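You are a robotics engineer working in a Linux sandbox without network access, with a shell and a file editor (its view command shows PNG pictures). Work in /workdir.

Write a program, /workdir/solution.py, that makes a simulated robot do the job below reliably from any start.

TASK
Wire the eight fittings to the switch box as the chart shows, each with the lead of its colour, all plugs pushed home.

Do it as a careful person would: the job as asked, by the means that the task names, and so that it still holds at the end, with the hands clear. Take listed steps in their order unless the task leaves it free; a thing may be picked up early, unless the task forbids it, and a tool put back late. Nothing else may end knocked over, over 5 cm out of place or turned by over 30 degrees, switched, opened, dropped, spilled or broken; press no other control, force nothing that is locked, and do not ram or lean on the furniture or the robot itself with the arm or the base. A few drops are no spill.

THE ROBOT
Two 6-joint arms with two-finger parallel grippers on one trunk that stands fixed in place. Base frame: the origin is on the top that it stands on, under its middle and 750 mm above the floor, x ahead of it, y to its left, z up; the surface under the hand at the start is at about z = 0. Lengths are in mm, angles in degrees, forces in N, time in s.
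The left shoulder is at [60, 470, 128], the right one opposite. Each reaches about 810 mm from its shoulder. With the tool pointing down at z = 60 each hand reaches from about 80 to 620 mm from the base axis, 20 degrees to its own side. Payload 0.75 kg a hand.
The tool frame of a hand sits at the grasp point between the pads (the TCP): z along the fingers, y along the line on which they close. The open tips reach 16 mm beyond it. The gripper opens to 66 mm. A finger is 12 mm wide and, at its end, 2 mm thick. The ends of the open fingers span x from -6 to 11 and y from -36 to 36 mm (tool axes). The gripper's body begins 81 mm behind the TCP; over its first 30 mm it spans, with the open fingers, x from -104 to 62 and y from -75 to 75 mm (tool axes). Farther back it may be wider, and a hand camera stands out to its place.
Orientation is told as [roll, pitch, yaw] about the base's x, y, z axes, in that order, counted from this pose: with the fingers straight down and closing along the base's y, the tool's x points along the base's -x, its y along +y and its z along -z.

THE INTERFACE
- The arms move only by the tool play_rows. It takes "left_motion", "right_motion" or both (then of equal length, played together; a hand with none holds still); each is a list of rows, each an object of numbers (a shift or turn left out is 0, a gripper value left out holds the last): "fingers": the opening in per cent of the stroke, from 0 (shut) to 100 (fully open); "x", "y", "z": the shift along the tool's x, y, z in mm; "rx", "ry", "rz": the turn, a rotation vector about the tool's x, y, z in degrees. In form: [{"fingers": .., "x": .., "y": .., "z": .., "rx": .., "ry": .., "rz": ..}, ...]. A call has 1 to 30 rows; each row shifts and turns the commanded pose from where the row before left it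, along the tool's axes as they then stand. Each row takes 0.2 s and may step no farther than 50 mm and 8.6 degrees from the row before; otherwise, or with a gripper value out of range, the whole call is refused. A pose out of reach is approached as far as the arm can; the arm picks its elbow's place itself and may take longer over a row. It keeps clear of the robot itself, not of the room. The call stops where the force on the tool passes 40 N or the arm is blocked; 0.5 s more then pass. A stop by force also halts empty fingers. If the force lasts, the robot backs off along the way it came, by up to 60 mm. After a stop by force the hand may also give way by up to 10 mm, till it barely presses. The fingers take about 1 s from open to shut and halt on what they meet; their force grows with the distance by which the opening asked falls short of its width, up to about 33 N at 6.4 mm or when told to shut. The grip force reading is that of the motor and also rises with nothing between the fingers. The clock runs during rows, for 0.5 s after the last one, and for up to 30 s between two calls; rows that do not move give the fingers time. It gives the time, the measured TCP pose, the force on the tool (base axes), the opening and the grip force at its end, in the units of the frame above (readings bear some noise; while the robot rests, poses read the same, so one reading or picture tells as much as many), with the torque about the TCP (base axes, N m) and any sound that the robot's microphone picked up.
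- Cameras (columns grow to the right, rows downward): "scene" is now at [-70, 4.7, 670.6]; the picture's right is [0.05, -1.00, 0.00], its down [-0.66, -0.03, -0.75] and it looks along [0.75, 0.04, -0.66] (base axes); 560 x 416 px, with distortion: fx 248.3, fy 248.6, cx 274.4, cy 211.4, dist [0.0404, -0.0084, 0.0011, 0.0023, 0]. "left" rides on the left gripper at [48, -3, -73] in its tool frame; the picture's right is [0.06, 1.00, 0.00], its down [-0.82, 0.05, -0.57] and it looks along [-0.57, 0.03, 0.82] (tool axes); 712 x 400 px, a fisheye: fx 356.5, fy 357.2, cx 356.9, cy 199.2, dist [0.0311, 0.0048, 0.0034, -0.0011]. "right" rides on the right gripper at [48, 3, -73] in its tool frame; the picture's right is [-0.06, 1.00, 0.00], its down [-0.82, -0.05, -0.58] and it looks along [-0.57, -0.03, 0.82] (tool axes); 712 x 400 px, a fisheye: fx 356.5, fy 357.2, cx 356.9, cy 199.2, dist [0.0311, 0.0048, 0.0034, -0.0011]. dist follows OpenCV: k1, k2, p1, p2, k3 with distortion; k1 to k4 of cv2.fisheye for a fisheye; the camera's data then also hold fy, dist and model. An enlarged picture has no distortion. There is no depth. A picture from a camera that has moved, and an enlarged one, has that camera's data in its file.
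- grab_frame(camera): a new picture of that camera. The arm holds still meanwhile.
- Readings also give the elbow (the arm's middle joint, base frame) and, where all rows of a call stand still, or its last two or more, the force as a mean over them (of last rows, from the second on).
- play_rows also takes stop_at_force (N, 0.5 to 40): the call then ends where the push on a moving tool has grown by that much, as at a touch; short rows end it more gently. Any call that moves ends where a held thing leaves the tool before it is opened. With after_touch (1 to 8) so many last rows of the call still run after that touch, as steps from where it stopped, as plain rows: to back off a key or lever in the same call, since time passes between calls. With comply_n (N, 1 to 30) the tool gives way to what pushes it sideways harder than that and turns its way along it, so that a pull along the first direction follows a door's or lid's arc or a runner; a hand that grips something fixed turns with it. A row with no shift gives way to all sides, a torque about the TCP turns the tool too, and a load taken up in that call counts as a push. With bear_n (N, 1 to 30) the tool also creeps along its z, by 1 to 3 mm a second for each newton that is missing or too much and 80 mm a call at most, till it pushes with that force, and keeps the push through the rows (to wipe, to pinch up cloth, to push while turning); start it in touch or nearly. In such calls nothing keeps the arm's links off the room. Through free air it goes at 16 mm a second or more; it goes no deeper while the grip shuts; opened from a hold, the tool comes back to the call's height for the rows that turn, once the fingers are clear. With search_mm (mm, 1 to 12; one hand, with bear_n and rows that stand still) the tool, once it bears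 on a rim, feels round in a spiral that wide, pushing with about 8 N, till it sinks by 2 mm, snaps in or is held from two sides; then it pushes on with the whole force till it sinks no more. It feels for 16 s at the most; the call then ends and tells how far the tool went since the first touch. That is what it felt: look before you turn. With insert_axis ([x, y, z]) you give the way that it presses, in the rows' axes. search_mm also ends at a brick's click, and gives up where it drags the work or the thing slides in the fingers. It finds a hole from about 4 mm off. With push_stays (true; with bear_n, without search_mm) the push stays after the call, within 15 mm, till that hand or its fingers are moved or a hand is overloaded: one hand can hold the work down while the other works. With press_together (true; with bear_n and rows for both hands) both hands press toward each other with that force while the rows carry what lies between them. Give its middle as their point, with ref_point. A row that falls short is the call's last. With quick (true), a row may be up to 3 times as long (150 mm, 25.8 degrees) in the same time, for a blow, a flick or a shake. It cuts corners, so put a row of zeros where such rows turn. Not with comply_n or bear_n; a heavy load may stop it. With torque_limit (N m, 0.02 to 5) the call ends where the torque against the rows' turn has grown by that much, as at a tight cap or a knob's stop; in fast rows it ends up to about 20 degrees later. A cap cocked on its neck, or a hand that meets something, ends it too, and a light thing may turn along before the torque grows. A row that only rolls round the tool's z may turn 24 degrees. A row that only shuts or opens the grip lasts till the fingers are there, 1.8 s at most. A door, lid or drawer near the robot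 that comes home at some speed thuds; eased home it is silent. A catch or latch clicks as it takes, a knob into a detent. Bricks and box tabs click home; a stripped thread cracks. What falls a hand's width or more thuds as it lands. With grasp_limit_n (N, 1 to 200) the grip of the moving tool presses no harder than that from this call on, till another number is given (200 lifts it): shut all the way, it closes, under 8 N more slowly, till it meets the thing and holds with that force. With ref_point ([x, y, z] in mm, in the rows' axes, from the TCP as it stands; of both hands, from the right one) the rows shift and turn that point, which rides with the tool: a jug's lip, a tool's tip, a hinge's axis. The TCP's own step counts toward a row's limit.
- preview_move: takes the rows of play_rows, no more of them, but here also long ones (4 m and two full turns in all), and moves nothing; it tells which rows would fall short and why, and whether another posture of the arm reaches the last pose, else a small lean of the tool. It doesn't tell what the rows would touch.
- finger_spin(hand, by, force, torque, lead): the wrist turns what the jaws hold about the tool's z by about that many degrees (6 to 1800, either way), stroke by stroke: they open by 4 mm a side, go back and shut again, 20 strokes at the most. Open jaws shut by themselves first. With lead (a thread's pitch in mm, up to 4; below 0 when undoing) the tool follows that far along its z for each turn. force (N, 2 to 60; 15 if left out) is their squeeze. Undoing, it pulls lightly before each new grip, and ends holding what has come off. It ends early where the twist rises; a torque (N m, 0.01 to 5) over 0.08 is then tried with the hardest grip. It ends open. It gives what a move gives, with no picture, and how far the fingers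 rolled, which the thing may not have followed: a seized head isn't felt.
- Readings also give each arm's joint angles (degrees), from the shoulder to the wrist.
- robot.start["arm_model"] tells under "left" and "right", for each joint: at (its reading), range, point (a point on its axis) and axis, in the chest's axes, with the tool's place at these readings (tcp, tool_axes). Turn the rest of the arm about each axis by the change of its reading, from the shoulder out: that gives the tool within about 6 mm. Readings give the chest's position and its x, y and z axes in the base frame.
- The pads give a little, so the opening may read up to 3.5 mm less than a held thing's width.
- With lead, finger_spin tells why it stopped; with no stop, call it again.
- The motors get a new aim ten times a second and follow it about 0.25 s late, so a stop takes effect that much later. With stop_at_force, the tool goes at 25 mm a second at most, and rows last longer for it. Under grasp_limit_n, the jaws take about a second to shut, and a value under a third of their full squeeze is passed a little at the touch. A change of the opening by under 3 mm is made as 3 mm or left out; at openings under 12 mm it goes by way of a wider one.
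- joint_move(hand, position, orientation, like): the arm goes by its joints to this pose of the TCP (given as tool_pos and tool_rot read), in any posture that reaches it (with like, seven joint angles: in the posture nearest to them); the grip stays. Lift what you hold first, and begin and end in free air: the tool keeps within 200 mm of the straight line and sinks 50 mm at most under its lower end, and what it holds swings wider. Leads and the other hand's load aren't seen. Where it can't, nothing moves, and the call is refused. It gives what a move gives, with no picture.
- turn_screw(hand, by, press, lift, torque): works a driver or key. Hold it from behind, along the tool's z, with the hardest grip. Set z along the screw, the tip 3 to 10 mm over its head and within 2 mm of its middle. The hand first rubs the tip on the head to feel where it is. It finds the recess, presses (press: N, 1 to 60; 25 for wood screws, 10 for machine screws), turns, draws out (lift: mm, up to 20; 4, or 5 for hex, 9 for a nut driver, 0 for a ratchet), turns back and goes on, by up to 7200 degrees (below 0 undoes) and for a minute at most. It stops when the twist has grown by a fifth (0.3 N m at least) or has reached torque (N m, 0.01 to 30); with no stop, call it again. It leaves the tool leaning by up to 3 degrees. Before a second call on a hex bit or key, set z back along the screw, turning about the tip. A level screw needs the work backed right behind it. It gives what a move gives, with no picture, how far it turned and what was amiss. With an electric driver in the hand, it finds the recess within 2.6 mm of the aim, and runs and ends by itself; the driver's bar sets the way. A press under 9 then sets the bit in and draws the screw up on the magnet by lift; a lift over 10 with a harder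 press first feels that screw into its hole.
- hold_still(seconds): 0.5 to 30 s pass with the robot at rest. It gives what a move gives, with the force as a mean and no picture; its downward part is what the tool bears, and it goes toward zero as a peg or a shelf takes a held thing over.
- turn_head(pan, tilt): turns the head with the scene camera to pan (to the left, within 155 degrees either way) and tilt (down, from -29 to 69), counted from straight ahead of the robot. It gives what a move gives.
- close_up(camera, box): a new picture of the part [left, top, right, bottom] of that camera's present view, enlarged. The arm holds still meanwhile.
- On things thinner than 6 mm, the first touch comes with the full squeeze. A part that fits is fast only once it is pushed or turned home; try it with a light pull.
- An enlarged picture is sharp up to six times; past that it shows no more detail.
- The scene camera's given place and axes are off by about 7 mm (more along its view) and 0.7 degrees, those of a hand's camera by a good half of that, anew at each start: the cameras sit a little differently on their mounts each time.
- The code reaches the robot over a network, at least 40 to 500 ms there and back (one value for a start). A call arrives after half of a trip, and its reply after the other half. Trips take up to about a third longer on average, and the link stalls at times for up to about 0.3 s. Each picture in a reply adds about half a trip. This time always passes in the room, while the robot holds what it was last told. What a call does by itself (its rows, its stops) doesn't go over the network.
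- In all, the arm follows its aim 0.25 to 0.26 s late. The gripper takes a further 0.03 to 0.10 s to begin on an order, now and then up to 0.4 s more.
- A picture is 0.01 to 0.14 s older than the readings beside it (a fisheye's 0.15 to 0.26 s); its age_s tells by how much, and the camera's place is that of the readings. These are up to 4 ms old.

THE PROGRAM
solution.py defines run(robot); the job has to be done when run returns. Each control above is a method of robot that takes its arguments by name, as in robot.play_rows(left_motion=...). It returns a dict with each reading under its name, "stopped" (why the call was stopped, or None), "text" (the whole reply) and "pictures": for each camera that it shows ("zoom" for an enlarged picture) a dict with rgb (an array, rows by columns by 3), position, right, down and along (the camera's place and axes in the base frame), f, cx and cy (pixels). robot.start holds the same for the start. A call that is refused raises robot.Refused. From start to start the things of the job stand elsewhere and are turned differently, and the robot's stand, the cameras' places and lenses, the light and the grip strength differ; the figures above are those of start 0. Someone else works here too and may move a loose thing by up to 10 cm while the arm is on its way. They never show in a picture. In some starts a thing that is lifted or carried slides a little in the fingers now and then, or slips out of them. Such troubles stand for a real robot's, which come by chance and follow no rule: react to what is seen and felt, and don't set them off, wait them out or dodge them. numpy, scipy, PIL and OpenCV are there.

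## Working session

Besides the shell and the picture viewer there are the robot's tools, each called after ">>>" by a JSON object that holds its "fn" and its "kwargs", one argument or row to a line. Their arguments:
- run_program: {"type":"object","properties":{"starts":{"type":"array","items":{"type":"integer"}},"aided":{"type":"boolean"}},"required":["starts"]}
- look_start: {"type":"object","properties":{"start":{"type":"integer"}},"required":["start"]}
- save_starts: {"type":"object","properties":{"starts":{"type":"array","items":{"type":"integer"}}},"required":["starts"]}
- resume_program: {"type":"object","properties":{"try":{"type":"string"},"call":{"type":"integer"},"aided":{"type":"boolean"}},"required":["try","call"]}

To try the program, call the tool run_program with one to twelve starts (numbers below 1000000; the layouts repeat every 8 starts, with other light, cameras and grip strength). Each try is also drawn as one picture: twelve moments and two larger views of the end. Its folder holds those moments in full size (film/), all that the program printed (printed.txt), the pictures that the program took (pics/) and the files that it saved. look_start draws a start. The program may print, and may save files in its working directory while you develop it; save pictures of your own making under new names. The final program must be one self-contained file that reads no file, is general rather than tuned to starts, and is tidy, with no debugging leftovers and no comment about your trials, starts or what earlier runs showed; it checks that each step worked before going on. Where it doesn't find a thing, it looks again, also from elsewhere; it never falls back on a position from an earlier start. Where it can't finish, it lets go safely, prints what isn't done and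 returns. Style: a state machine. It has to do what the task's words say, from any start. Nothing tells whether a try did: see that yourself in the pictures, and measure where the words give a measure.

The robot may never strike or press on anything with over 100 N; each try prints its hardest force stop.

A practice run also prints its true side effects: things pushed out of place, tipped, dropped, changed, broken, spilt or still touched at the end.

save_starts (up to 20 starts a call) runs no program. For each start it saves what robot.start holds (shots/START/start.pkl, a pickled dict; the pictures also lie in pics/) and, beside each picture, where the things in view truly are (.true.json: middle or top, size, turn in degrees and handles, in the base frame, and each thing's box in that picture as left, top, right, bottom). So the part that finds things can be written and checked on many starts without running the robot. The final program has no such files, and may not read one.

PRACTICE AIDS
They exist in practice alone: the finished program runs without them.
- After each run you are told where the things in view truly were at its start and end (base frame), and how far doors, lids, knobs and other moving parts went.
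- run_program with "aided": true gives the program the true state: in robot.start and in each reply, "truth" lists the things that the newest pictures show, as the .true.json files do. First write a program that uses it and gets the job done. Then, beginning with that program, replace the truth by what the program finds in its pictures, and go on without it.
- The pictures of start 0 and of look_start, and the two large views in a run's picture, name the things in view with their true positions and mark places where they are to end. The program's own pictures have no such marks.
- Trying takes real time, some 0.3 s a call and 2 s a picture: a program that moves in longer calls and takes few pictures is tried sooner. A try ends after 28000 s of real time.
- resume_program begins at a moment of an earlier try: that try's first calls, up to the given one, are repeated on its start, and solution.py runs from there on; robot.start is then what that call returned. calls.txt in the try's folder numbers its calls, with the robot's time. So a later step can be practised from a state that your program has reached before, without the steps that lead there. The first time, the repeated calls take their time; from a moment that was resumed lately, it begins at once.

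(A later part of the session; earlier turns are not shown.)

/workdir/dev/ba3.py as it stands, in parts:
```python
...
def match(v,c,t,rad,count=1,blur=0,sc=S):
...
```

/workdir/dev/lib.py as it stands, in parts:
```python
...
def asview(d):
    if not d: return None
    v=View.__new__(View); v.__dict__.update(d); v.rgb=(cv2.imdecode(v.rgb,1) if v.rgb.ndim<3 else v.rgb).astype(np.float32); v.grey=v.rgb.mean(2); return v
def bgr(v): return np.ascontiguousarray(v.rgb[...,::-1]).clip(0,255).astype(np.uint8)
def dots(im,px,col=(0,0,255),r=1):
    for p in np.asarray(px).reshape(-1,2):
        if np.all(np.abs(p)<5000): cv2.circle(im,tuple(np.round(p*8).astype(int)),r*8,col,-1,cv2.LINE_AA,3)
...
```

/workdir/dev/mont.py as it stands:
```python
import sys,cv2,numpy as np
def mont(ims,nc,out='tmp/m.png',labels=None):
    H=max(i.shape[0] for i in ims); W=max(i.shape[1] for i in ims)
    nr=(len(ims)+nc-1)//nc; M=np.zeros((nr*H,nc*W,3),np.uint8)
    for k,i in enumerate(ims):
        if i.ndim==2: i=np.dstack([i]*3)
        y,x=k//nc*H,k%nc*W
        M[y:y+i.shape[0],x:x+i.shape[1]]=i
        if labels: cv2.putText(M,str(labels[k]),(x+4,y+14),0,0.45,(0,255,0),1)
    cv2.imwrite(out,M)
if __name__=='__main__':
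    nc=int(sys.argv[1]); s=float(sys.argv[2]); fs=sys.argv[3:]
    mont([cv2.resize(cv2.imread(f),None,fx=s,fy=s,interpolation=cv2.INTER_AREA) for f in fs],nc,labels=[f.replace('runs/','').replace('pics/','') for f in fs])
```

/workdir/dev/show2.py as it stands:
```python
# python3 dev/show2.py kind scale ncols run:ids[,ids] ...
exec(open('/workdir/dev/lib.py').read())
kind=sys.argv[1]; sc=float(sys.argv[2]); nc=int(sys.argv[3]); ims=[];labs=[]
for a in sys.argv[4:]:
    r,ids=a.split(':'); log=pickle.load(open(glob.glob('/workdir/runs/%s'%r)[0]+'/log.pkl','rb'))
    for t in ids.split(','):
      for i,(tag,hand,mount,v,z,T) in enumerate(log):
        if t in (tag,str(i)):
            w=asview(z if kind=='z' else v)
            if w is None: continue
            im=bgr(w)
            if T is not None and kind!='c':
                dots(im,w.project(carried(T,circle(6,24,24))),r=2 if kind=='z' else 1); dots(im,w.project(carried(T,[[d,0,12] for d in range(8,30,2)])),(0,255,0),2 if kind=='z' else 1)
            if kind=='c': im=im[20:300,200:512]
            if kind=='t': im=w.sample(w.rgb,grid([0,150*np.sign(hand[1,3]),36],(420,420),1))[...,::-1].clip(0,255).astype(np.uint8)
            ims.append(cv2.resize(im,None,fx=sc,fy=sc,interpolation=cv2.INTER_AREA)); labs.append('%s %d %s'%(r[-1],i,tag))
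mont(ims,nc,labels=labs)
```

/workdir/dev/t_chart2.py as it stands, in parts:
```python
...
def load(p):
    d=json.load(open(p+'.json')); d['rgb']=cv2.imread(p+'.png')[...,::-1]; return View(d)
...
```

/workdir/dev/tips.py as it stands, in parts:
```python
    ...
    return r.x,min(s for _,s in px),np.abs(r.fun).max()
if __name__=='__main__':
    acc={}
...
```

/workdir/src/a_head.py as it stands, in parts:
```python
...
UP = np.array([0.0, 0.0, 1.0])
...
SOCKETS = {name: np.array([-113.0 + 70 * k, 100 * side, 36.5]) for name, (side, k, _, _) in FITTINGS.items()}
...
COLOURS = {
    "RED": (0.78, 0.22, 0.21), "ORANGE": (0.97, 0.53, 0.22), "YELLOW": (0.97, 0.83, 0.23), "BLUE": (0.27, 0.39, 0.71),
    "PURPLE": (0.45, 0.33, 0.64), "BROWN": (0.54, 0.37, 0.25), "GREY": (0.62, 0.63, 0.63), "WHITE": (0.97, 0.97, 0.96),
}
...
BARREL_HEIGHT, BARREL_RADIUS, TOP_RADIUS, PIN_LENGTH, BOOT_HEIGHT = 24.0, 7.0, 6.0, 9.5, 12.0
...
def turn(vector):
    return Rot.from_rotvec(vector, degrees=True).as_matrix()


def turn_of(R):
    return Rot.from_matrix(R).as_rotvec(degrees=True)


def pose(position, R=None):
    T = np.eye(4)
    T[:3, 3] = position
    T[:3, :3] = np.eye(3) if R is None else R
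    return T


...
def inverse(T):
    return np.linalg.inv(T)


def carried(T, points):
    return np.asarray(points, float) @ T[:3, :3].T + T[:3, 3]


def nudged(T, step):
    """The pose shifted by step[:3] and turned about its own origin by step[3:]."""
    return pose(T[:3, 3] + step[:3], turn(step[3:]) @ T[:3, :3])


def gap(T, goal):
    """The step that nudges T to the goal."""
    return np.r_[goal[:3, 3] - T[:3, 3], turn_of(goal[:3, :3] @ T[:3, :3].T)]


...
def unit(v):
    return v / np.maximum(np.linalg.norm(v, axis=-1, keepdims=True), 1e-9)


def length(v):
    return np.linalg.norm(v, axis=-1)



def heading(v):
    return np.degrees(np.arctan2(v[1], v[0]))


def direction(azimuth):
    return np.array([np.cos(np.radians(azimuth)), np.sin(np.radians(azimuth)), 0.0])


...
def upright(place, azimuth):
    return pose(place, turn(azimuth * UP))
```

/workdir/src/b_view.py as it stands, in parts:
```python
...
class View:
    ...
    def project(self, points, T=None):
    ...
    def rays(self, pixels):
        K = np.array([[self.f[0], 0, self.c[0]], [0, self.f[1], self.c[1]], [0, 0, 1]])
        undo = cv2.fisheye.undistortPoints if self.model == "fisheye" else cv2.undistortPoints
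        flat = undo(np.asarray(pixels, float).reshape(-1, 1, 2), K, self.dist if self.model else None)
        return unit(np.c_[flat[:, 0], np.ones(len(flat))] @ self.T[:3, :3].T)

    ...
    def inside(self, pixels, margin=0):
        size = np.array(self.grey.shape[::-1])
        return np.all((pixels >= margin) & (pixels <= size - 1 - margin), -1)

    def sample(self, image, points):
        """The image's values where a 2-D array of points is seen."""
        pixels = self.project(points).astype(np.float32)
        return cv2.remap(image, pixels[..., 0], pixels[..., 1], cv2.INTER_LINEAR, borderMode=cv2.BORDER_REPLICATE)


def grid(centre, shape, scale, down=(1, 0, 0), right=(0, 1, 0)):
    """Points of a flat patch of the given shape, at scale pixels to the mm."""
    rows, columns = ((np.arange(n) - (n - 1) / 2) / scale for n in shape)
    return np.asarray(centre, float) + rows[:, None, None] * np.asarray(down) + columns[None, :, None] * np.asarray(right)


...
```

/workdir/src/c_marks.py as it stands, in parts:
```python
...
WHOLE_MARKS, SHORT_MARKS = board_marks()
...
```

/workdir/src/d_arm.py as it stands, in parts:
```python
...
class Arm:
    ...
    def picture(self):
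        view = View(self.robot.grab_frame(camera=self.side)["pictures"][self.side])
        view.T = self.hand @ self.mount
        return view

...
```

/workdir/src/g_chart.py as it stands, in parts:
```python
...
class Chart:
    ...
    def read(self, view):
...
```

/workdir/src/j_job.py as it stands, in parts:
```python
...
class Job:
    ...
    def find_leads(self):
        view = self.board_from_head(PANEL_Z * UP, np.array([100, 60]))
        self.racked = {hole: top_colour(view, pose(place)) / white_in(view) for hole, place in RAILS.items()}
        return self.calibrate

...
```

```bash
cd /workdir; cat > dev/an_slide.py <<'EOF'
import sys,re,numpy as np
for d in sys.argv[1:]:
    o=[]; touched=False
    for l in open(d+'/log.txt'):
        if re.match('[a-z_]+ t ',l): st=l.split()[0]
        if l.startswith('locate'): name=' '.join(l.split()[3:]); touched=False; n=0
        if ' peck ' in l or 'press t' in l: touched=True
        m=re.search(r'\[(\d+)\] top (\S+) .* off \[(.*?)\] \[(.*?)\]',l)
        if m and st in('carry','enter','insert') and not touched:
            a=np.array(m[3].split(),float); r=np.array(m[4].split(),float)
            if np.linalg.norm(a)>(3 if n==0 else 1.5) or np.linalg.norm(r)>4: o.append(f'   {name} #{m[1]} n{n} {m[2]} {a} {r}')
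            n+=1
    print(d); print('\n'.join(o))
EOF
python3 dev/an_slide.py runs/02[12]_start*;  python3 dev/show2.py z 0.5 4 022_start16:60,61 022_start9:73,74
```

```text
runs/021_start2
   RED (1, 6) -> RADIO #25 n0 1.00 [ 1.7 -0.   2.7] [ 0.7 -0.2  0. ]
   PURPLE (-1, 7) -> 1 #70 n0 0.95 [-4.4 -0.8 -5.7] [-3.2 -7.1  0. ]
   BROWN (-1, 3) -> BILGE PUMP #75 n0 0.93 [-0.5  0.2 -0.7] [0.6 4.  0. ]
runs/021_start3

runs/021_start4
   WHITE (1, 3) -> 6 #19 n0 0.95 [-3.  -0.2  2.8] [ 0.4  0.6 -0. ]
runs/021_start5

runs/022_start10
   ORANGE (-1, 0) -> 5 #110 n0 0.73 [ 6.3 -3.8 -2.8] [-4.1 -7.2 -0. ]
   ORANGE (-1, 0) -> 5 #110 n1 0.72 [ 6.2 -4.  -2.8] [-4.5 -7.1 -0. ]
   ORANGE (-1, 0) -> 5 #111 n2 0.77 [ 2.4  0.9 -2.4] [ -2.1 -12.7  -0. ]
   ORANGE (-1, 0) -> 5 #111 n3 0.94 [ 4.2 -0.8 -2.6] [ -6.2 -19.    0. ]
   ORANGE (-1, 0) -> 5 #112 n4 0.91 [-1.9  0.3 -0.1] [-0.4  0.4  0. ]
runs/022_start14
   ORANGE (-1, 0) -> 5 #121 n0 1.00 [ 0.8 -0.5 -0.9] [-2.6 -4.1  0. ]
runs/022_start16
   BROWN (-1, 3) -> BILGE PUMP #60 n0 0.98 [4.1 0.7 1.6] [ 1.5 -9.8  0. ]
   BROWN (-1, 3) -> BILGE PUMP #61 n1 0.76 [ 1.6 -2.4 -4.6] [-5.9 -0.1  0. ]
   BROWN (-1, 3) -> BILGE PUMP #61 n2 0.71 [-3.7 -2.3 -4.6] [-5.  -0.7 -0. ]
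   BROWN (-1, 3) -> BILGE PUMP #62 n3 0.73 [-9.2 -0.6 -0. ] [-1.   0.8 -0. ]
   BROWN (-1, 3) -> BILGE PUMP #62 n4 0.76 [-7.2 -0.3 -0. ] [-0.6  0.4 -0. ]
   GREY HORN -> 7 #90 n0 0.97 [ 1.9  1.4 -3.8] [ 0.7 -0.9  0. ]
   ORANGE (-1, 0) -> 5 #148 n0 0.99 [ 4.1 -0.2 -5.5] [ -0.1 -13.    0. ]
runs/022_start9
   RED (1, 7) -> 8 #74 n2 0.98 [ 1.7  0.3 -3.4] [ 0.2 -1.4 -0. ]
   PURPLE (-1, 7) -> 1 #156 n0 0.98 [ 0.5 -0.1  4.2] [ 0.4  0.2 -0. ]
   ORANGE (-1, 0) -> 5 #167 n0 1.00 [-2.   0.2 -2.5] [0.1 3.8 0. ]
```

View /workdir/tmp/m.png

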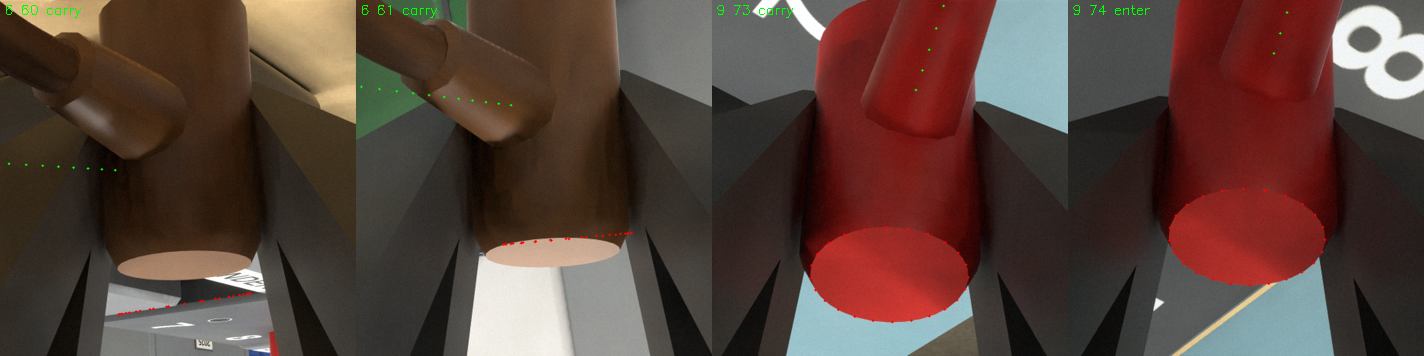

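```bash
cd /workdir; grep -h -B3 "not where" runs/021_start[25]/log.txt | grep top | cut -c1-20 | tr '\n' ' '; python3 dev/brief.py runs/021_start[25] | grep -e TROUBLE -e == | cut -c1-200; python3 dev/show2.py v 0.7 3 022_start9:48,50 022_start16:66,167,169 021_start3:66
```

```text
    [62] top 0.61 [-     [63] top 0.49 [-     [60] top 0.60 [-     [61] top 0.75 [-     [77] top 0.54 [      [78] top 0.47 [  == runs/021_start2
374.7 ORANGE (-1, 0)  5 #62 0.61 z24 lean5 #63 0.49 z41 lean13  TROUBLE the ORANGE plug is not where it stood 
419.4 PURPLE (-1, 7)  1 #69 0.85 z34 lean13 b-165 tilt-30. e-87 P23 P22 P27 (#73 insert 0.71)  TROUBLE the PURPLE plug is not seen in the hand z41.5
== runs/021_start5
330.9 YELLOW (1, 5)  BLOWER #45 1.00 z25 lean1 b90 tilt-20. e76 P24 P24 P24 (#49 insert 0.66)  TROUBLE the YELLOW plug is not seen in the hand z34.9
462.2 ORANGE (-1, 0)  5 #60 0.60 z23 lean2 #61 0.75 z35 lean8  TROUBLE the ORANGE plug is not where it stood 
520.3 PURPLE (-1, 7)  1 #67 0.99 z27 lean16 b-162 tilt-25. e-87 P17 P21 P25 (#71 insert 0.58)  TROUBLE the PURPLE plug is not seen in the hand z40.5
610.0 BROWN (-1, 2)  3 #77 0.54 z24 lean9 #78 0.47 z25 lean6  TROUBLE the BROWN plug is not where it stood 
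```

View /workdir/tmp/m.png

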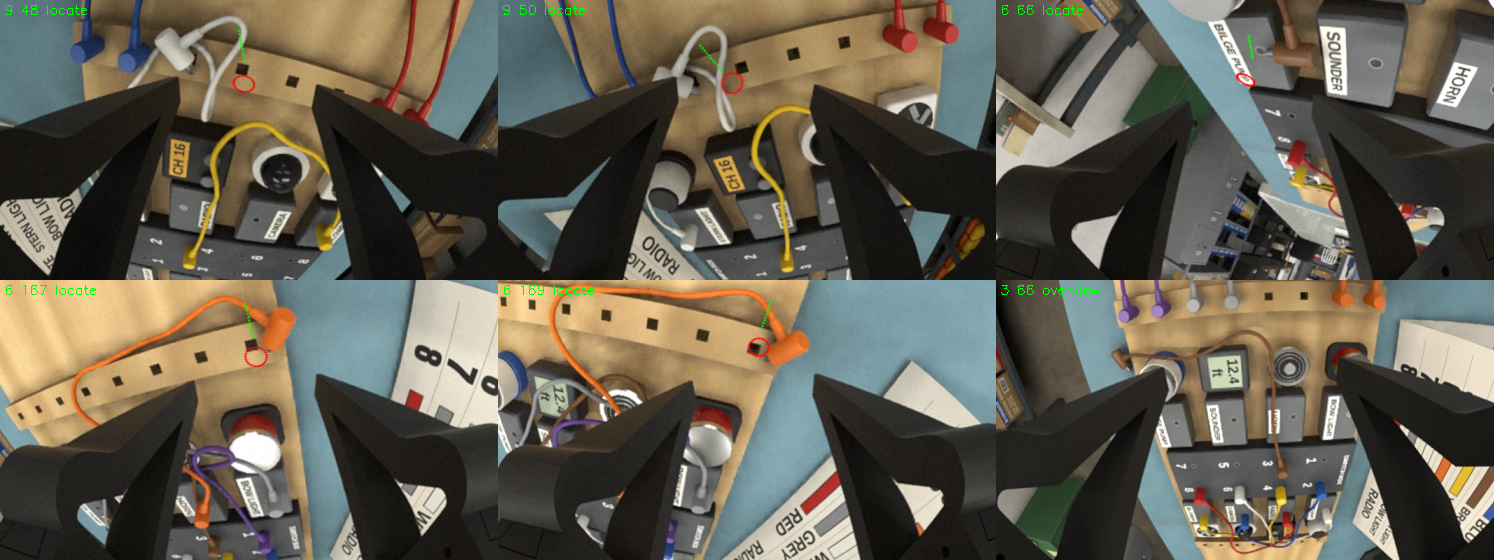

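```bash
cd /workdir; cat > /tmp/a.py <<'EOF'
exec(open('/workdir/dev/lib.py').read())
L=pickle.load(open('runs/022_start16/log.pkl','rb')); ims=[]
for i,box in ((66,(380,150,712,482)),(67,(380,150,712,482)),(68,(380,200,712,532))):
    im=bgr(asview(L[i][4])); ims.append(cv2.resize(im[box[1]:box[3],box[0]:box[2]],(500,500),interpolation=cv2.INTER_CUBIC))
for i in (167,168,169):
    ims.append(cv2.resize(bgr(asview(L[i][4])),(500,500)))
mont(ims,3)
EOF
python3 /tmp/a.py
```

```text
(no output)
```

View /workdir/tmp/m.png

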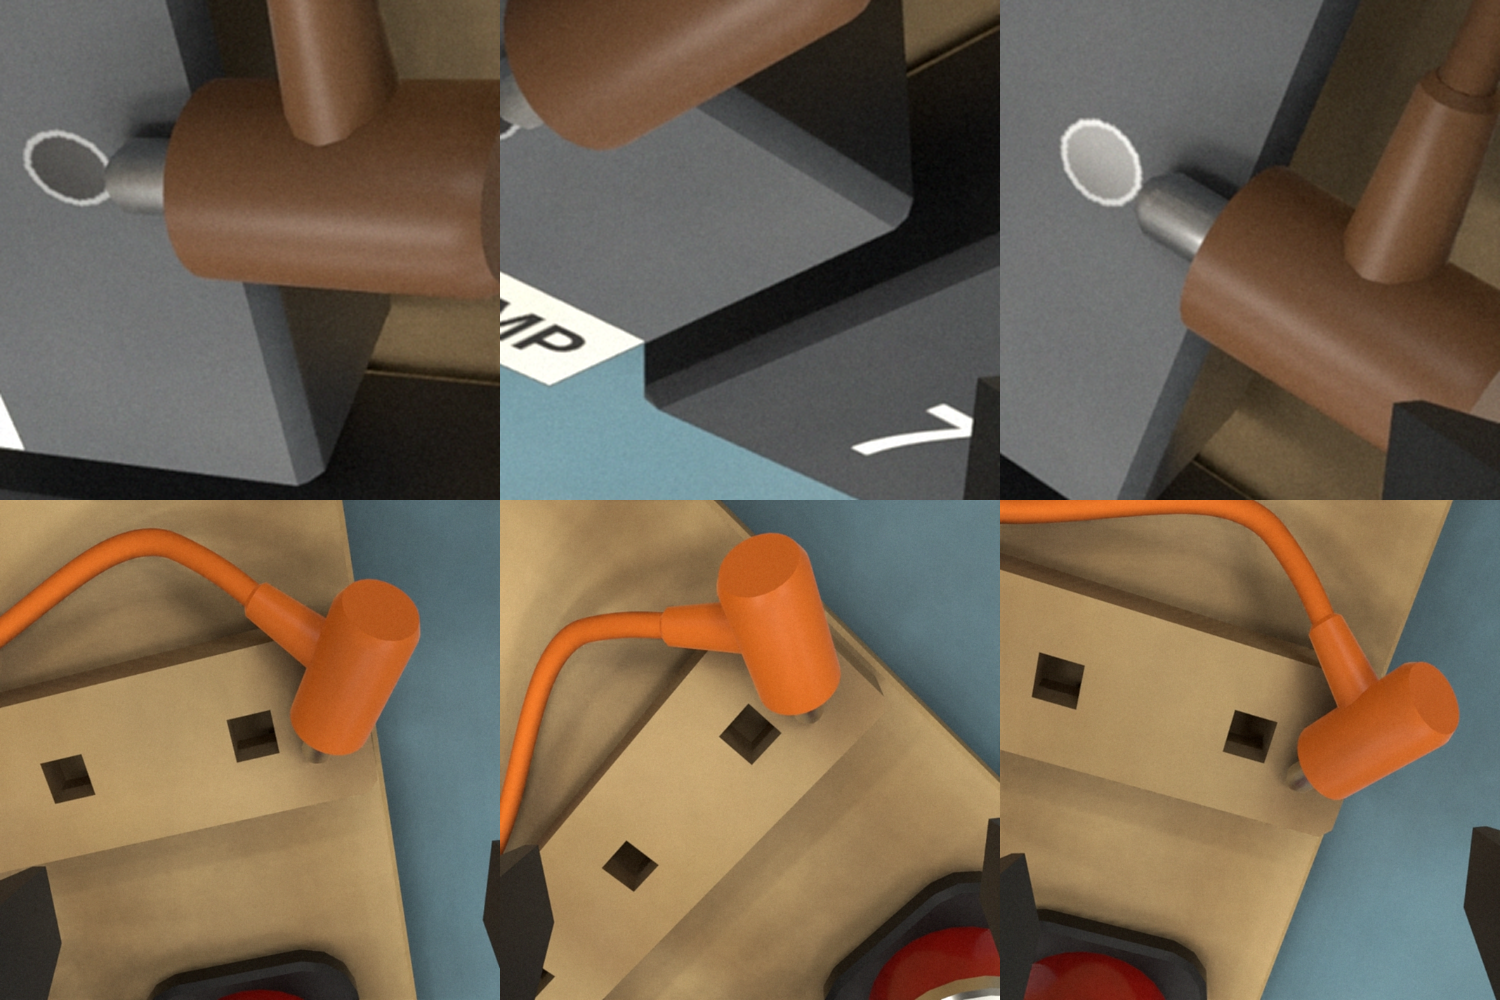

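```bash
cd /workdir; cp src/e_plug.py dev/old_e_plug.py; cat > src/e_plug.py <<'EOF'

# ---------------------------------------------------------------- colours

def top_colour(view, plug):
    points = carried(plug, grid(BARREL_HEIGHT * UP, (7, 7), 1))
    return np.median(view.sample(view.rgb, points), (0, 1))


def white_in(view):
    """The colour that the labels' white has in a view of the board."""
    points = np.concatenate([grid(place, (10, 30), 1) for place, _ in WHOLE_MARKS if abs(place[1]) > 50])
    return np.percentile(view.sample(view.rgb, points)[view.inside(view.project(points))], 85, axis=0)


def unlike(shares, colour):
    """How far the colours of lit tops, given as shares of white, are from that of a lead."""
    seen, known = np.log(np.asarray(shares) + 0.05), np.log(np.array(COLOURS[colour]) + 0.05)
    brighter = (seen - known).mean(-1)
    return np.hypot(length(seen - known - brighter[..., None]), 0.7 * brighter)


def likeness(shares, colour):
    """How well (0 to 1) colours, given as shares of white, pass for that of a lead in light or shade."""
    known = np.array(COLOURS[colour], np.float32)
    parts = np.stack([known, known ** 2 / known.max()])
    weights = np.clip(shares @ unit(parts).T / length(parts), 0.3, 1.25)
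    misfits = length(shares[..., None, :] - weights[..., None] * parts) / (weights * length(parts))
    return np.exp(-(misfits.min(-1) / 0.16) ** 2).astype(np.float32)


# ---------------------------------------------------------------- a plug's pose

CONES = [  # barrel, pin and boot, each with its two ends (x, y, z, radius) and the points to a side
    (np.array([[0, 0, 1, BARREL_RADIUS], [0, 0, 21.5, BARREL_RADIUS]]), 14),
    (np.array([[0, 0, -6.5, 2.8], [0, 0, -1, 2.8]]), 4),
    (np.array([[8, 0, BOOT_HEIGHT, 3.8], [19, 0, BOOT_HEIGHT, 2.8]]), 8),
]
RIMS = [(BARREL_HEIGHT, TOP_RADIUS, 36), (0, BARREL_RADIUS, 28)]  # height, radius, points


def in_plug(points):
    x, y, z = np.moveaxis(points, -1, 0)
    barrel = (np.hypot(x, y) < np.minimum(BARREL_RADIUS, TOP_RADIUS + (BARREL_HEIGHT - z) / 2) - 0.15) & (np.abs(z - 12) < 11.9)
    return barrel | ((np.hypot(y, z - BOOT_HEIGHT) < 4.3 - 0.09 * x) & (np.abs(x - 10) < 10))


def outline(view, plug):
    """The points of a plug's outline that a view can show, in the plug's frame, and their normals in the picture."""
    eye, lines = carried(inverse(plug), view.T[:3, 3]), []
    for ends, count in CONES:
        axis = np.linspace(*ends, count)
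        for side in (-1, 1):
            out = side * unit(np.cross(ends[1, :3] - ends[0, :3], eye - axis[:, :3]))
            points = axis[:, :3] + axis[:, 3:] * out
            lines.append((points, np.gradient(points, axis=0), out))
    for height, radius, count in RIMS:
        angles = np.linspace(0, 2 * np.pi, count, endpoint=False)
        out = np.c_[np.cos(angles), np.sin(angles), np.zeros(count)]
        lines.append((height * UP + radius * out, np.cross(UP, out), out))
    points, along, out = (np.concatenate(part) for part in zip(*lines))
    sight = points + np.array([0.7, 1.5, 3, 5, 8, 12, 17, 24])[:, None, None] * unit(eye - points)
    shown = ~in_plug(sight).any(0)
    pixels, ahead, beyond = view.project(carried(plug, [points[shown], (points + along / 4)[shown], (points + out)[shown]]))
    normals = unit(ahead - pixels)[:, ::-1] * [1, -1]
    return points[shown], normals * np.sign(np.sum(normals * (beyond - pixels), 1))[:, None]


class Edges:
    """How much a picture looks like the edge of a plug, at any pixel and facing any way."""

    def __init__(self, view, colour, blur):
        self.depth = 2.5 * blur
        self.like = cv2.GaussianBlur(likeness(view.rgb / view.white, colour), (0, 0), blur)
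        logs = cv2.GaussianBlur(np.log(view.rgb + 25), (0, 0), blur)
        self.slopes = [cv2.Sobel(logs, -1, *order) * blur / 8 for order in ((1, 0), (0, 1))]

    @staticmethod
    def read(image, pixels):
        return cv2.remap(image, np.atleast_3d(pixels.T).T.astype(np.float32), None, cv2.INTER_LINEAR)

    def across(self, pixels, normals):
        """The strength (0 to 1) of edges at a 2-D array of pixels."""
        x, y = (self.read(slope, pixels) for slope in self.slopes)
        change = length(x * normals[..., :1] + y * normals[..., 1:])
        along = length(y * normals[..., :1] - x * normals[..., 1:])
        inner = self.read(self.like, pixels - self.depth * normals)
        return np.tanh(np.maximum(change - along, 0) / 0.03) * (0.4 + 0.6 * inner)


def scale_at(view, plug):
    """Pixels to the mm in an enlarged picture."""
    return view.f[0] / length(carried(plug, BOOT_HEIGHT * UP) - view.T[:3, 3])


def likely_poses(view, colour, guesses, reach, step=0.4):
    """The guesses, each moved across the view by up to reach mm to where it fits best; the best first."""
    pitch, span = step * scale_at(view, guesses[0]), int(reach / step)
    edges = Edges(view, colour, 0.8 * pitch)
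    pixels = np.stack(np.meshgrid(*(np.arange(0, size - 1, pitch) for size in view.grey.shape[::-1])), -1)
    maps = np.array([edges.across(pixels, direction(22.5 * k)[:2]) for k in range(16)], np.float32)
    margin = span + 100
    maps = np.pad(maps, ((0, 0), (margin, margin), (margin, margin)), constant_values=0.15)
    found = []
    for guess in guesses:
        points, normals = outline(view, guess)
        cells = np.clip(np.round(view.project(carried(guess, points)) / pitch), -99, np.array(pixels.shape[1::-1]) + 98)
        scores = np.zeros((2 * span + 1, 2 * span + 1), np.float32)
        for (j, i), k in zip(cells.astype(int) + 100, np.round(heading(normals.T) / 22.5).astype(int)):
            scores += maps[k, i:i + 2 * span + 1, j:j + 2 * span + 1]
        shift = (np.array(np.unravel_index(scores.argmax(), scores.shape))[::-1] - span) * pitch
        middle = carried(guess, BOOT_HEIGHT * UP) - view.T[:3, 3]
        ray = view.rays(view.project(middle + view.T[:3, 3]) + shift)[0]
        swing = turn(np.degrees(np.cross(unit(middle), ray)))
        found.append((scores.max() / len(points), pose(view.T[:3, 3], swing) @ pose(-view.T[:3, 3]) @ guess))
    return [guess for _, guess in sorted(found, key=lambda hit: -hit[0])]


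def fitted(views, edges, plug):
    """A plug's pose drawn onto the edges in the views, and how much of its outline shows there (0 to 1)."""
    middle = pose(BOOT_HEIGHT * UP)
    for band in (1.2, 0.8, 0.5, 0.3):
        targets = []
        for view, edge in zip(views, edges):
            points, normals = outline(view, plug)
            pixels, scale = view.project(carried(plug, points)), scale_at(view, plug)
            offsets = np.linspace(-band, band, 29) * scale
            strength = edge.across(pixels + offsets[:, None, None] * normals, normals)
            weights = strength ** 4 * (np.abs(np.arange(29)[:, None] - strength.argmax(0)) < 6) + 1e-12
            trust = np.minimum(strength.max(0) * 2, 1) * view.inside(pixels, 8) / (0.15 * band ** 0.5 * scale)
            targets.append((view, points, pixels + (offsets @ weights / weights.sum(0))[:, None] * normals, normals * trust[:, None]))

        def stepped(step):
            return plug @ middle @ pose(step[:3], turn(step[3:])) @ inverse(middle)

        def misfit(step):
            return np.concatenate([np.sum((view.project(carried(stepped(step), points)) - pixels) * normals, 1)
                                   for view, points, pixels, normals in targets] + [step / [3, 3, 3, 8, 8, 8]])

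        plug = stepped(least_squares(misfit, np.zeros(6), loss="cauchy", x_scale=[1, 1, 1, 4, 4, 4], max_nfev=12).x)
    shown = []
    for view, edge in zip(views, edges):
        points, normals = outline(view, plug)
        pixels = view.project(carried(plug, points))
        shown += list(np.sqrt(edge.across(pixels[None], normals))[0, view.inside(pixels, 8)])
    return plug, float(np.sum(shown) / max(len(shown), 45 * len(views)))


def find_plug(views, colour, guesses, reach, tries=4):
    """The plug's pose that suits the enlarged pictures best, near one of the guesses, and its score (0 to 1)."""
    edges = [Edges(view, colour, max(1.2, 0.1 * scale_at(view, guesses[0]))) for view in views]
    starts = likely_poses(views[0], colour, guesses, reach)[:tries]
    return max((fitted(views, edges, start) for start in starts), key=lambda fit: fit[1])


def varied(plug, turns, shifts=(np.zeros(3),)):
    """The pose turned about the plug's middle and shifted, in all the given ways."""
    middle = carried(plug, BOOT_HEIGHT * UP)
    return [pose(middle + shift, turn(vector)) @ pose(-middle) @ plug for vector in turns for shift in shifts]
EOF
cat > dev/t_plug.py <<'EOF'
exec(open('/workdir/dev/lib.py').read())
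import re
def items(run):
    L=pickle.load(open(f'runs/{run}/log.pkl','rb')); col={}; info={}
    for l in open(f'runs/{run}/log.txt'):
        if l.startswith(('locate','search')): c=l.split()[3]; name=' '.join(l.split()[3:])
        m=re.search(r'\[(\d+)\] (?:top|plug) (\S+)',l)
        if m: col[int(m[1])]=(c,name,float(m[2]))
    for i,(tag,hand,mount,v,z,T) in enumerate(L):
        if tag=='calibrate': info[round(mount[1,3]/3)>0]=white_in(asview(v)) if i in(0,1,5,6) else info[round(mount[1,3]/3)>0]
    return L,col,info
def draw(z,P,size=380,lab=''):
    im=bgr(z); pts,n=outline(z,P); dots(im,z.project(carried(P,pts)),(0,255,0),3); im=cv2.resize(im,(size,size*im.shape[0]//im.shape[1]),interpolation=cv2.INTER_AREA); cv2.putText(im,lab,(3,size-6),0,.5,(0,255,255)); return im
if __name__=='__main__':
  ims=[]
  for a in sys.argv[1:]:
    run,ids=a.split(':'); L,col,wh=items(run)
    for i in map(int,ids.split(',')):
        tag,hand,mount,v,z,T=L[i]; z=asview(z); z.white=wh[mount[1,3]>0]; c=col[i][0]; t=time.time()
        if tag=='locate': G=varied(T,[a*UP for a in (-20,0,20)])
        else: G=varied(T,[a*hand[:3,1] for a in range(-24,25,6)],[d*z.T[:3,2] for d in(-6,-3,0,3,6)])
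        P,s=find_plug([z],c,G,9); print(run,i,tag,c,'old %.2f new %.2f'%(col[i][2],s),P[:3,3],(inverse(T)@P)[:3,3],turn_of((inverse(T)@P)[:3,:3]),'%.1fs'%(time.time()-t))
        ims.append(draw(z,P,lab='%d %.2f'%(i,s)))
  mont(ims,4)
EOF
sed -i 's/round(mount\[1,3\]\/3)>0/mount[1,3]>0/g' dev/t_plug.py
python3 dev/t_plug.py 022_start16:60,61,64,88,89,137,59,77 022_start9:78,80,32 022_start10:110
```

```text
022_start16 60 carry BROWN old 0.98 new 0.76 [ -16.9  -233.96   39.05] [-5.54 -0.31 -3.  ] [-0.39 12.29 -3.31] 0.3s
022_start16 61 carry BROWN old 0.71 new 0.58 [102.41 -89.94  73.85] [-6.44  4.27 -0.58] [ 1.82  6.43 -3.32] 0.3s
022_start16 64 seat BROWN old 0.66 new 0.73 [  94.9  -101.87   43.67] [-9.85  2.19  4.4 ] [10.56 22.82 -5.47] 0.3s
022_start16 88 rest GREY old 1.00 new 0.84 [-42.03 -97.99  46.24] [-0.67  0.04 -0.65] [-0.31 -0.58  2.4 ] 0.3s
022_start16 89 locate GREY old 0.92 new 0.90 [ -41.83 -101.62   43.46] [ 1.87  2.6  -2.61] [-0.29 -0.87 -4.87] 0.2s
022_start16 137 locate ORANGE old 1.00 new 0.94 [-43.08 -98.66  36.67] [-2.03 -0.24 -3.44] [-0.09 -0.61 -1.3 ] 0.3s
022_start16 59 locate BROWN old 0.96 new 0.92 [ -17.91 -234.99   24.74] [-0.33  0.27 -0.12] [ 0.69  0.59 -0.45] 0.2s
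022_start16 77 locate GREY old 1.00 new 0.92 [  17.28 -233.65   22.84] [-0.6   0.3  -1.58] [ 0.11 -0.3   0.35] 0.2s
022_start9 78 seat RED old 0.68 new 0.56 [93.62 21.   27.02] [-15.14  -3.13   3.23] [-0.13 13.19 -5.68] 0.3s
022_start9 80 locate RED old 1.00 new 0.93 [90.45 25.32 39.73] [-1.36  0.06 -2.96] [ 0.47 -1.5   0.36] 0.2s
022_start9 32 seat WHITE old 0.82 new 0.73 [-111.96   97.32   34.67] [-3.02 -0.25 -1.89] [-0.6   4.27 -2.57] 0.3s
022_start10 110 carry ORANGE old 0.72 new 0.79 [-123.79 -234.66   41.52] [ 5.09 -0.69 -2.44] [ -6.44 -21.26  -0.87] 0.3s
```

View /workdir/tmp/m.png

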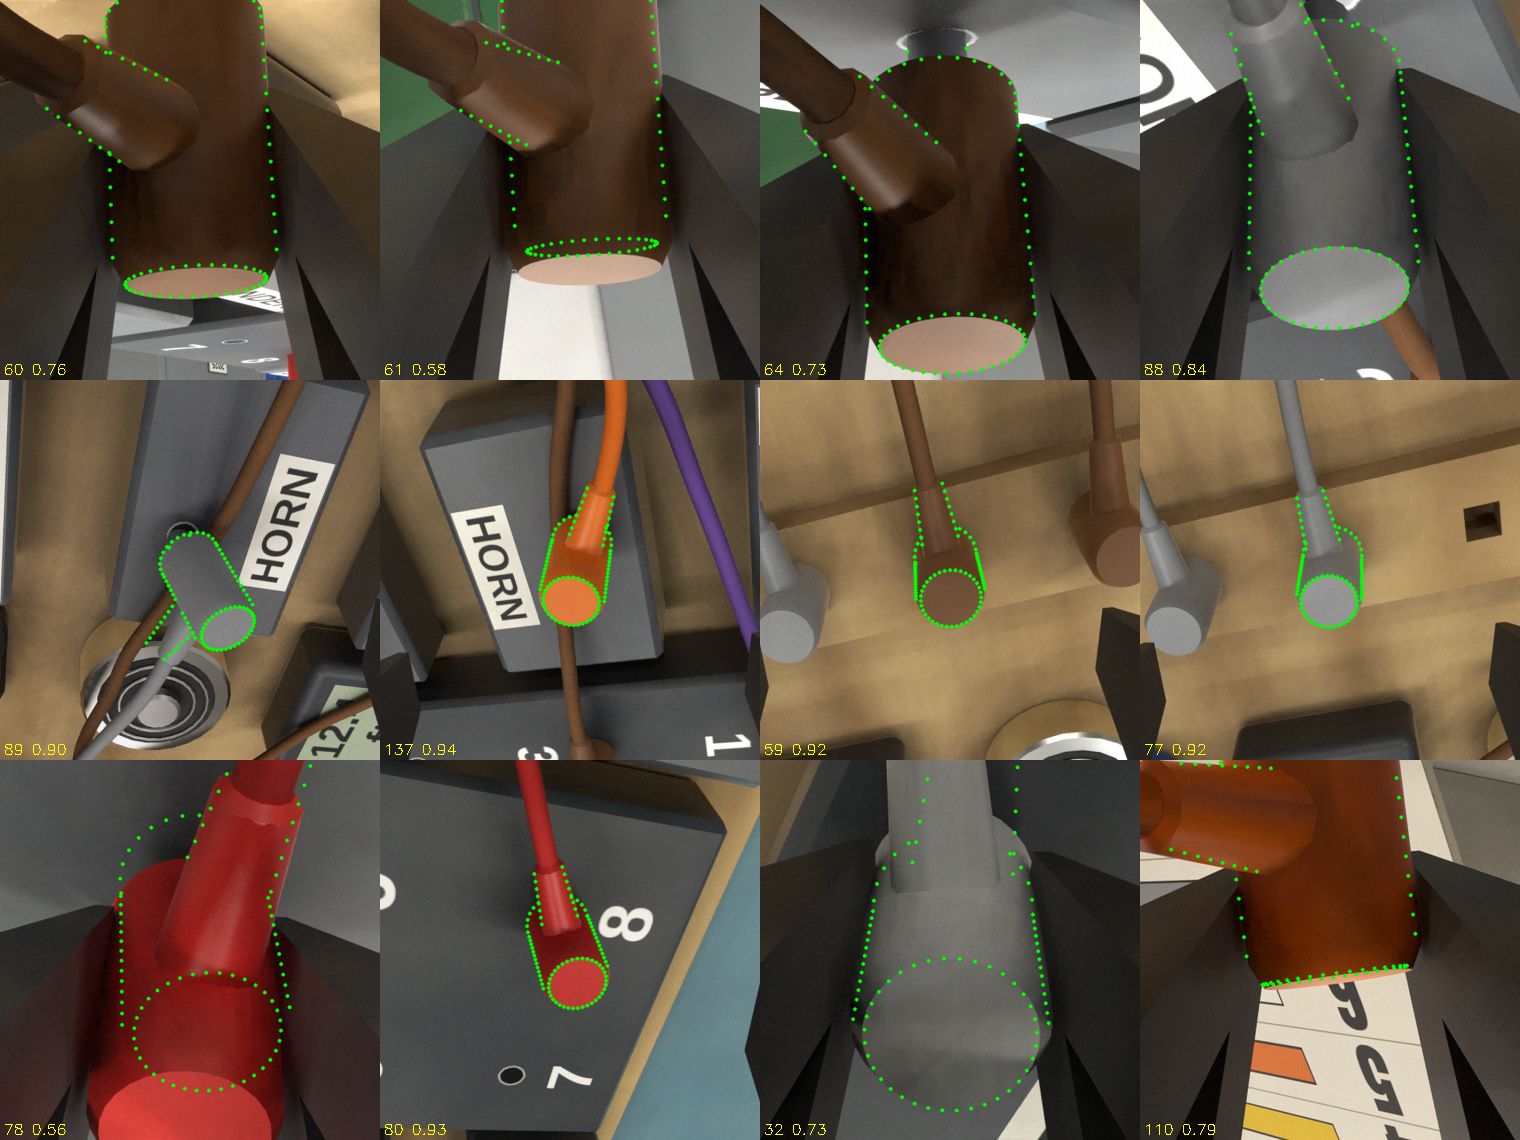

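```bash
cd /workdir; python3 - <<'EOF'
p='src/e_plug.py'; s=open(p).read()
s=s.replace('def fitted(views, edges, plug):','def fitted(views, edges, plug, expected, leeway):')
s=s.replace('''            return np.concatenate([np.sum((view.project(carried(stepped(step), points)) - pixels) * normals, 1)
                                   for view, points, pixels, normals in targets] + [step / [3, 3, 3, 8, 8, 8]])
''','''            T = stepped(step)
            errors = [np.sum((view.project(carried(T, points)) - pixels) * normals, 1) for view, points, pixels, normals in targets]
            return np.concatenate(errors + [gap(expected, T) / leeway] * 4)
''')
s=s.replace('''def find_plug(views, colour, guesses, reach, tries=4):
    """The plug's pose that suits the enlarged pictures best, near one of the guesses, and its score (0 to 1)."""
''','''def find_plug(views, colour, guesses, reach, expected, leeway, tries=4):
    """The plug's pose that suits the enlarged pictures best, near one of the guesses, and its score (0 to 1).

    The leeway tells by how much it is likely to be shifted and turned from the expected pose.
    """
''')
s=s.replace("fitted(views, edges, start) for","fitted(views, edges, start, expected, leeway) for")
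open(p,'w').write(s)
EOF
cat > dev/t_plug2.py <<'EOF'
__name__='x'; exec(open('/workdir/dev/t_plug.py').read())
for a in sys.argv[1:]: exec(a)
rng=np.random.default_rng(0); R=[]; S=[]
for run in ('022_start16','022_start9','022_start10','022_start14'):
    L,col,wh=items(run)
    for i,(tag,hand,mount,v,z,T) in enumerate(L):
        if tag=='seat' and T is not None and T[2,3]<37.2 and col[i][2]>.8:
            z=asview(z); z.white=wh[mount[1,3]>0]; c=col[i][0]; E=nudged(T,rng.normal(size=6)*[1,1,1,2,2,2]); goal=SOCKETS[col[i][1].split('-> ')[1]]
            P,s=find_plug([z],c,varied(E,[a*hand[:3,1] for a in range(-12,13,6)],[d*z.T[:3,2] for d in(-3,0,3)]),7,E,np.array([4,4,4,10,10,20]),2)
            f=upright([0,0,0],heading(hand[:3,1]))[:3,:3]; tilt=np.degrees(np.arccos(-hand[2,2]))
            R.append([tilt,s,*((carried(P,-6*UP)+6*UP-goal)@f),*((carried(T,-6*UP)+6*UP-goal)@f),*np.degrees(P[:3,2]@f)[:2],*np.degrees(T[:3,2]@f)[:2]])
R=np.array(R)
for lo,hi in((0,12),(12,27),(27,50)):
    r=R[(R[:,0]>=lo)&(R[:,0]<hi)]; print(lo,hi,len(r),'minscore %.2f'%r[:,1].min(),'\n  mean',r.mean(0),'\n  std ',r.std(0))
EOF
python3 dev/t_plug2.py
```

```text
0 12 29 minscore 0.72 
  mean [ 3.81  0.82  0.17 -1.36 -1.24  0.12  0.11 -0.01 -0.24  0.37 -0.16 -0.88] 
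  std  [3.53 0.05 0.28 1.86 1.16 0.23 0.25 0.18 0.88 2.32 0.68 1.43]
12 27 15 minscore 0.76 
  mean [20.53  0.83  0.29 -0.27 -0.4   0.23 -0.11 -0.06 -0.39 -1.41 -0.26 -1.1 ] 
  std  [4.44 0.05 0.22 0.44 0.5  0.27 0.28 0.18 0.64 1.49 0.74 1.55]
27 50 15 minscore 0.59 
  mean [32.41  0.77  0.21 -1.32 -1.21  0.18 -0.09 -0.16 -0.02 -1.95  0.02 -0.55] 
  std  [3.15 0.08 0.34 2.76 2.02 0.19 0.19 0.13 1.1  4.5  0.97 1.15]
```

```bash
cd /workdir; cat > dev/t_plug3.py <<'EOF'
__name__='x'; exec(open('/workdir/dev/t_plug.py').read())
rng=np.random.default_rng(0); ims=[]
for run in ('022_start10','022_start14'):
    L,col,wh=items(run)
    for i,(tag,hand,mount,v,z,T) in enumerate(L):
        if tag=='seat' and T is not None and T[2,3]<37.2 and col[i][2]>.8 and len(ims)<12:
            z=asview(z); z.white=wh[mount[1,3]>0]; c=col[i][0]; E=nudged(T,rng.normal(size=6)*[1,1,1,2,2,2])
            P,s=find_plug([z],c,varied(E,[a*hand[:3,1] for a in range(-12,13,6)],[d*z.T[:3,2] for d in(-3,0,3)]),7,E,np.array([4,4,4,10,10,20]),2)
            d=inverse(T)@P
            if length(d[:3,3])>.8: ims.append(draw(z,P,lab='%d %.2f %s'%(i,s,np.r_[d[:3,3],turn_of(d[:3,:3])].round(1))))
mont(ims,4)
EOF
python3 dev/t_plug3.py
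```

```text
(no output)
```

View /workdir/tmp/m.png

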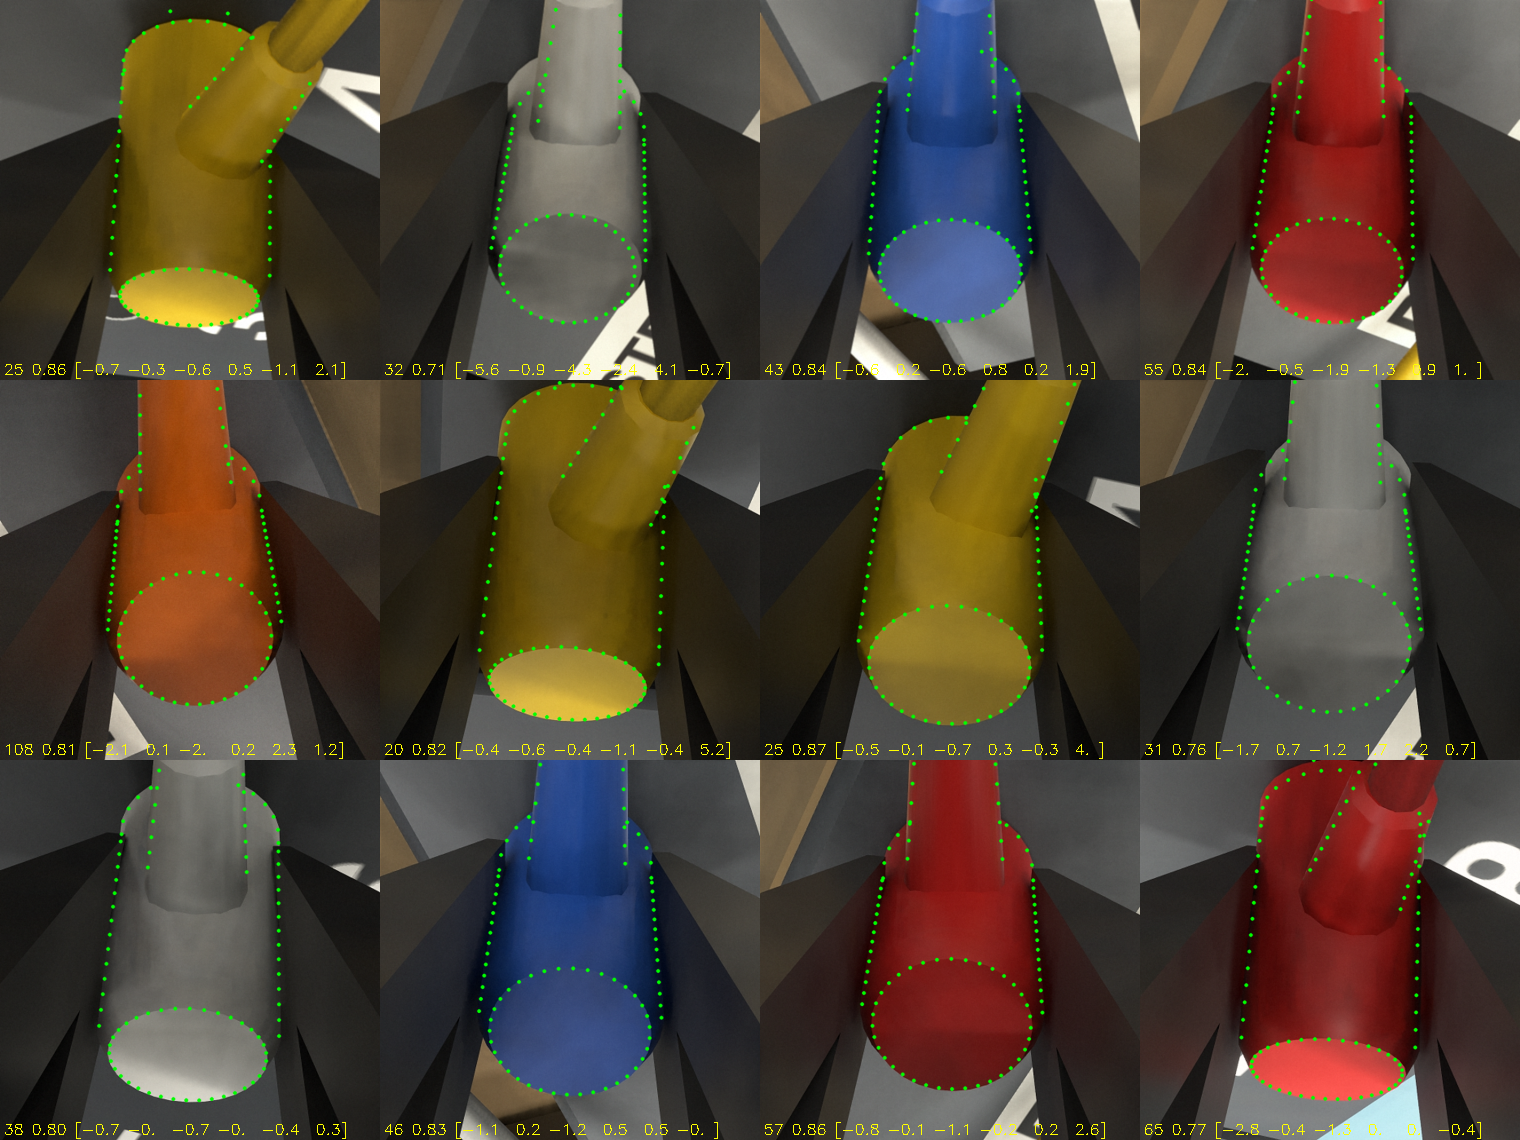

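```bash
cd /workdir; python3 - <<'EOF'
p='src/e_plug.py'; s=open(p).read()
a=s.index('CONES = ['); b=s.index('def in_plug')
s=s[:a]+'''CONES = [  # barrel, pin and boot: the two ends (x, y, z, radius), the points to a side, and how sharp these are
    (np.array([[0, 0, 1, BARREL_RADIUS], [0, 0, 21.5, BARREL_RADIUS]]), 14, 0.12),
    (np.array([[0, 0, -6.5, 2.8], [0, 0, -1, 2.8]]), 4, 0.3),
    (np.array([[8, 0, BOOT_HEIGHT, 4.1], [19, 0, BOOT_HEIGHT, 3.0]]), 8, 0.12),
]
RIMS = [(BARREL_HEIGHT, TOP_RADIUS, 48, 1.0), (0, BARREL_RADIUS, 28, 0.4)]  # height, radius, points, sharpness


'''+s[b:]
s=s.replace('''in the plug's frame, and their normals in the picture."""''','''in its own frame, their normals in the picture and sharpness."""''')
s=s.replace("for ends, count in CONES","for ends, count, sharp in CONES").replace("np.gradient(points, axis=0), out))","np.gradient(points, axis=0), out, np.full(count, sharp)))")
s=s.replace("for height, radius, count in RIMS","for height, radius, count, sharp in RIMS").replace("np.cross(UP, out), out))","np.cross(UP, out), out, np.full(count, sharp)))")
s=s.replace("points, along, out = (","points, along, out, sharp = (").replace("(beyond - pixels), 1))[:, None]\n","(beyond - pixels), 1))[:, None], sharp[shown]\n")
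s=s.replace("        points, normals = outline(view, guess)","        points, normals, _ = outline(view, guess)")
s=s.replace("4.3 - 0.09 * x","4.7 - 0.1 * x")
a=s.index('def fitted'); b=s.index('def find_plug')
s=s[:a]+'''def fitted(views, edges, plug, expected, leeway):
    """A plug's pose drawn onto the edges in the views, and how much of its outline shows there (0 to 1)."""
    for band in (1.2, 1.0, 0.8, 0.6, 0.45, 0.3, 0.25, 0.25):
        rows, errors, shown = [np.diag(1 / leeway)], [gap(plug, expected) / leeway], []
        for view, edge in zip(views, edges):
            points, normals, sharp = outline(view, plug)
            pixels, scale = view.project(carried(plug, points)), scale_at(view, plug)
            inside = view.inside(pixels, 8)
            offsets = np.linspace(-band, band, 29)
            strength = edge.across(pixels + offsets[:, None, None] * scale * normals, normals)
            weights = strength ** 4 * (np.abs(np.arange(29)[:, None] - strength.argmax(0)) < 6) + 1e-12
            error = offsets @ weights / weights.sum(0)
            trust = sharp * inside * np.minimum(strength.max(0) * 2, 1) / np.hypot(0.4 * band, error)
            moved = view.project([carried(nudged(plug, step), points) for step in np.eye(6) / 10])
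            rows.append((np.sum((moved - pixels) * normals, 2) * 10 / scale * trust).T)
            errors.append(error * trust)
            shown += list(np.sqrt(strength[12:17].max(0))[inside])
        plug = nudged(plug, np.linalg.lstsq(np.vstack(rows), np.concatenate(errors), rcond=None)[0])
    return plug, float(np.sum(shown) / max(len(shown), 50 * len(views)))


'''+s[b:]
open(p,'w').write(s)
EOF
sed -i 's/pts,n=outline/pts,n,_=outline/' dev/t_plug.py; time python3 dev/t_plug2.py
```

```text
0 12 29 minscore 0.77 
  mean [ 3.81  0.84  0.14 -0.28 -0.54  0.12  0.11 -0.01 -0.17 -0.75 -0.16 -0.88] 
  std  [3.53 0.04 0.23 0.54 0.34 0.23 0.25 0.18 0.7  1.67 0.68 1.43]
12 27 15 minscore 0.71 
  mean [20.53  0.81  0.27  0.11 -0.12  0.23 -0.11 -0.06 -0.35 -1.48 -0.26 -1.1 ] 
  std  [4.44 0.07 0.21 0.71 0.68 0.27 0.28 0.18 0.6  1.53 0.74 1.55]
27 50 15 minscore 0.54 
  mean [32.41  0.79  0.07 -0.53 -0.89  0.18 -0.09 -0.16 -0.01 -3.07  0.02 -0.55] 
  std  [3.15 0.09 0.46 0.5  1.22 0.19 0.19 0.13 1.16 6.04 0.97 1.15]
real	0m13.600s
user	0m13.030s
sys	0m0.676s
```

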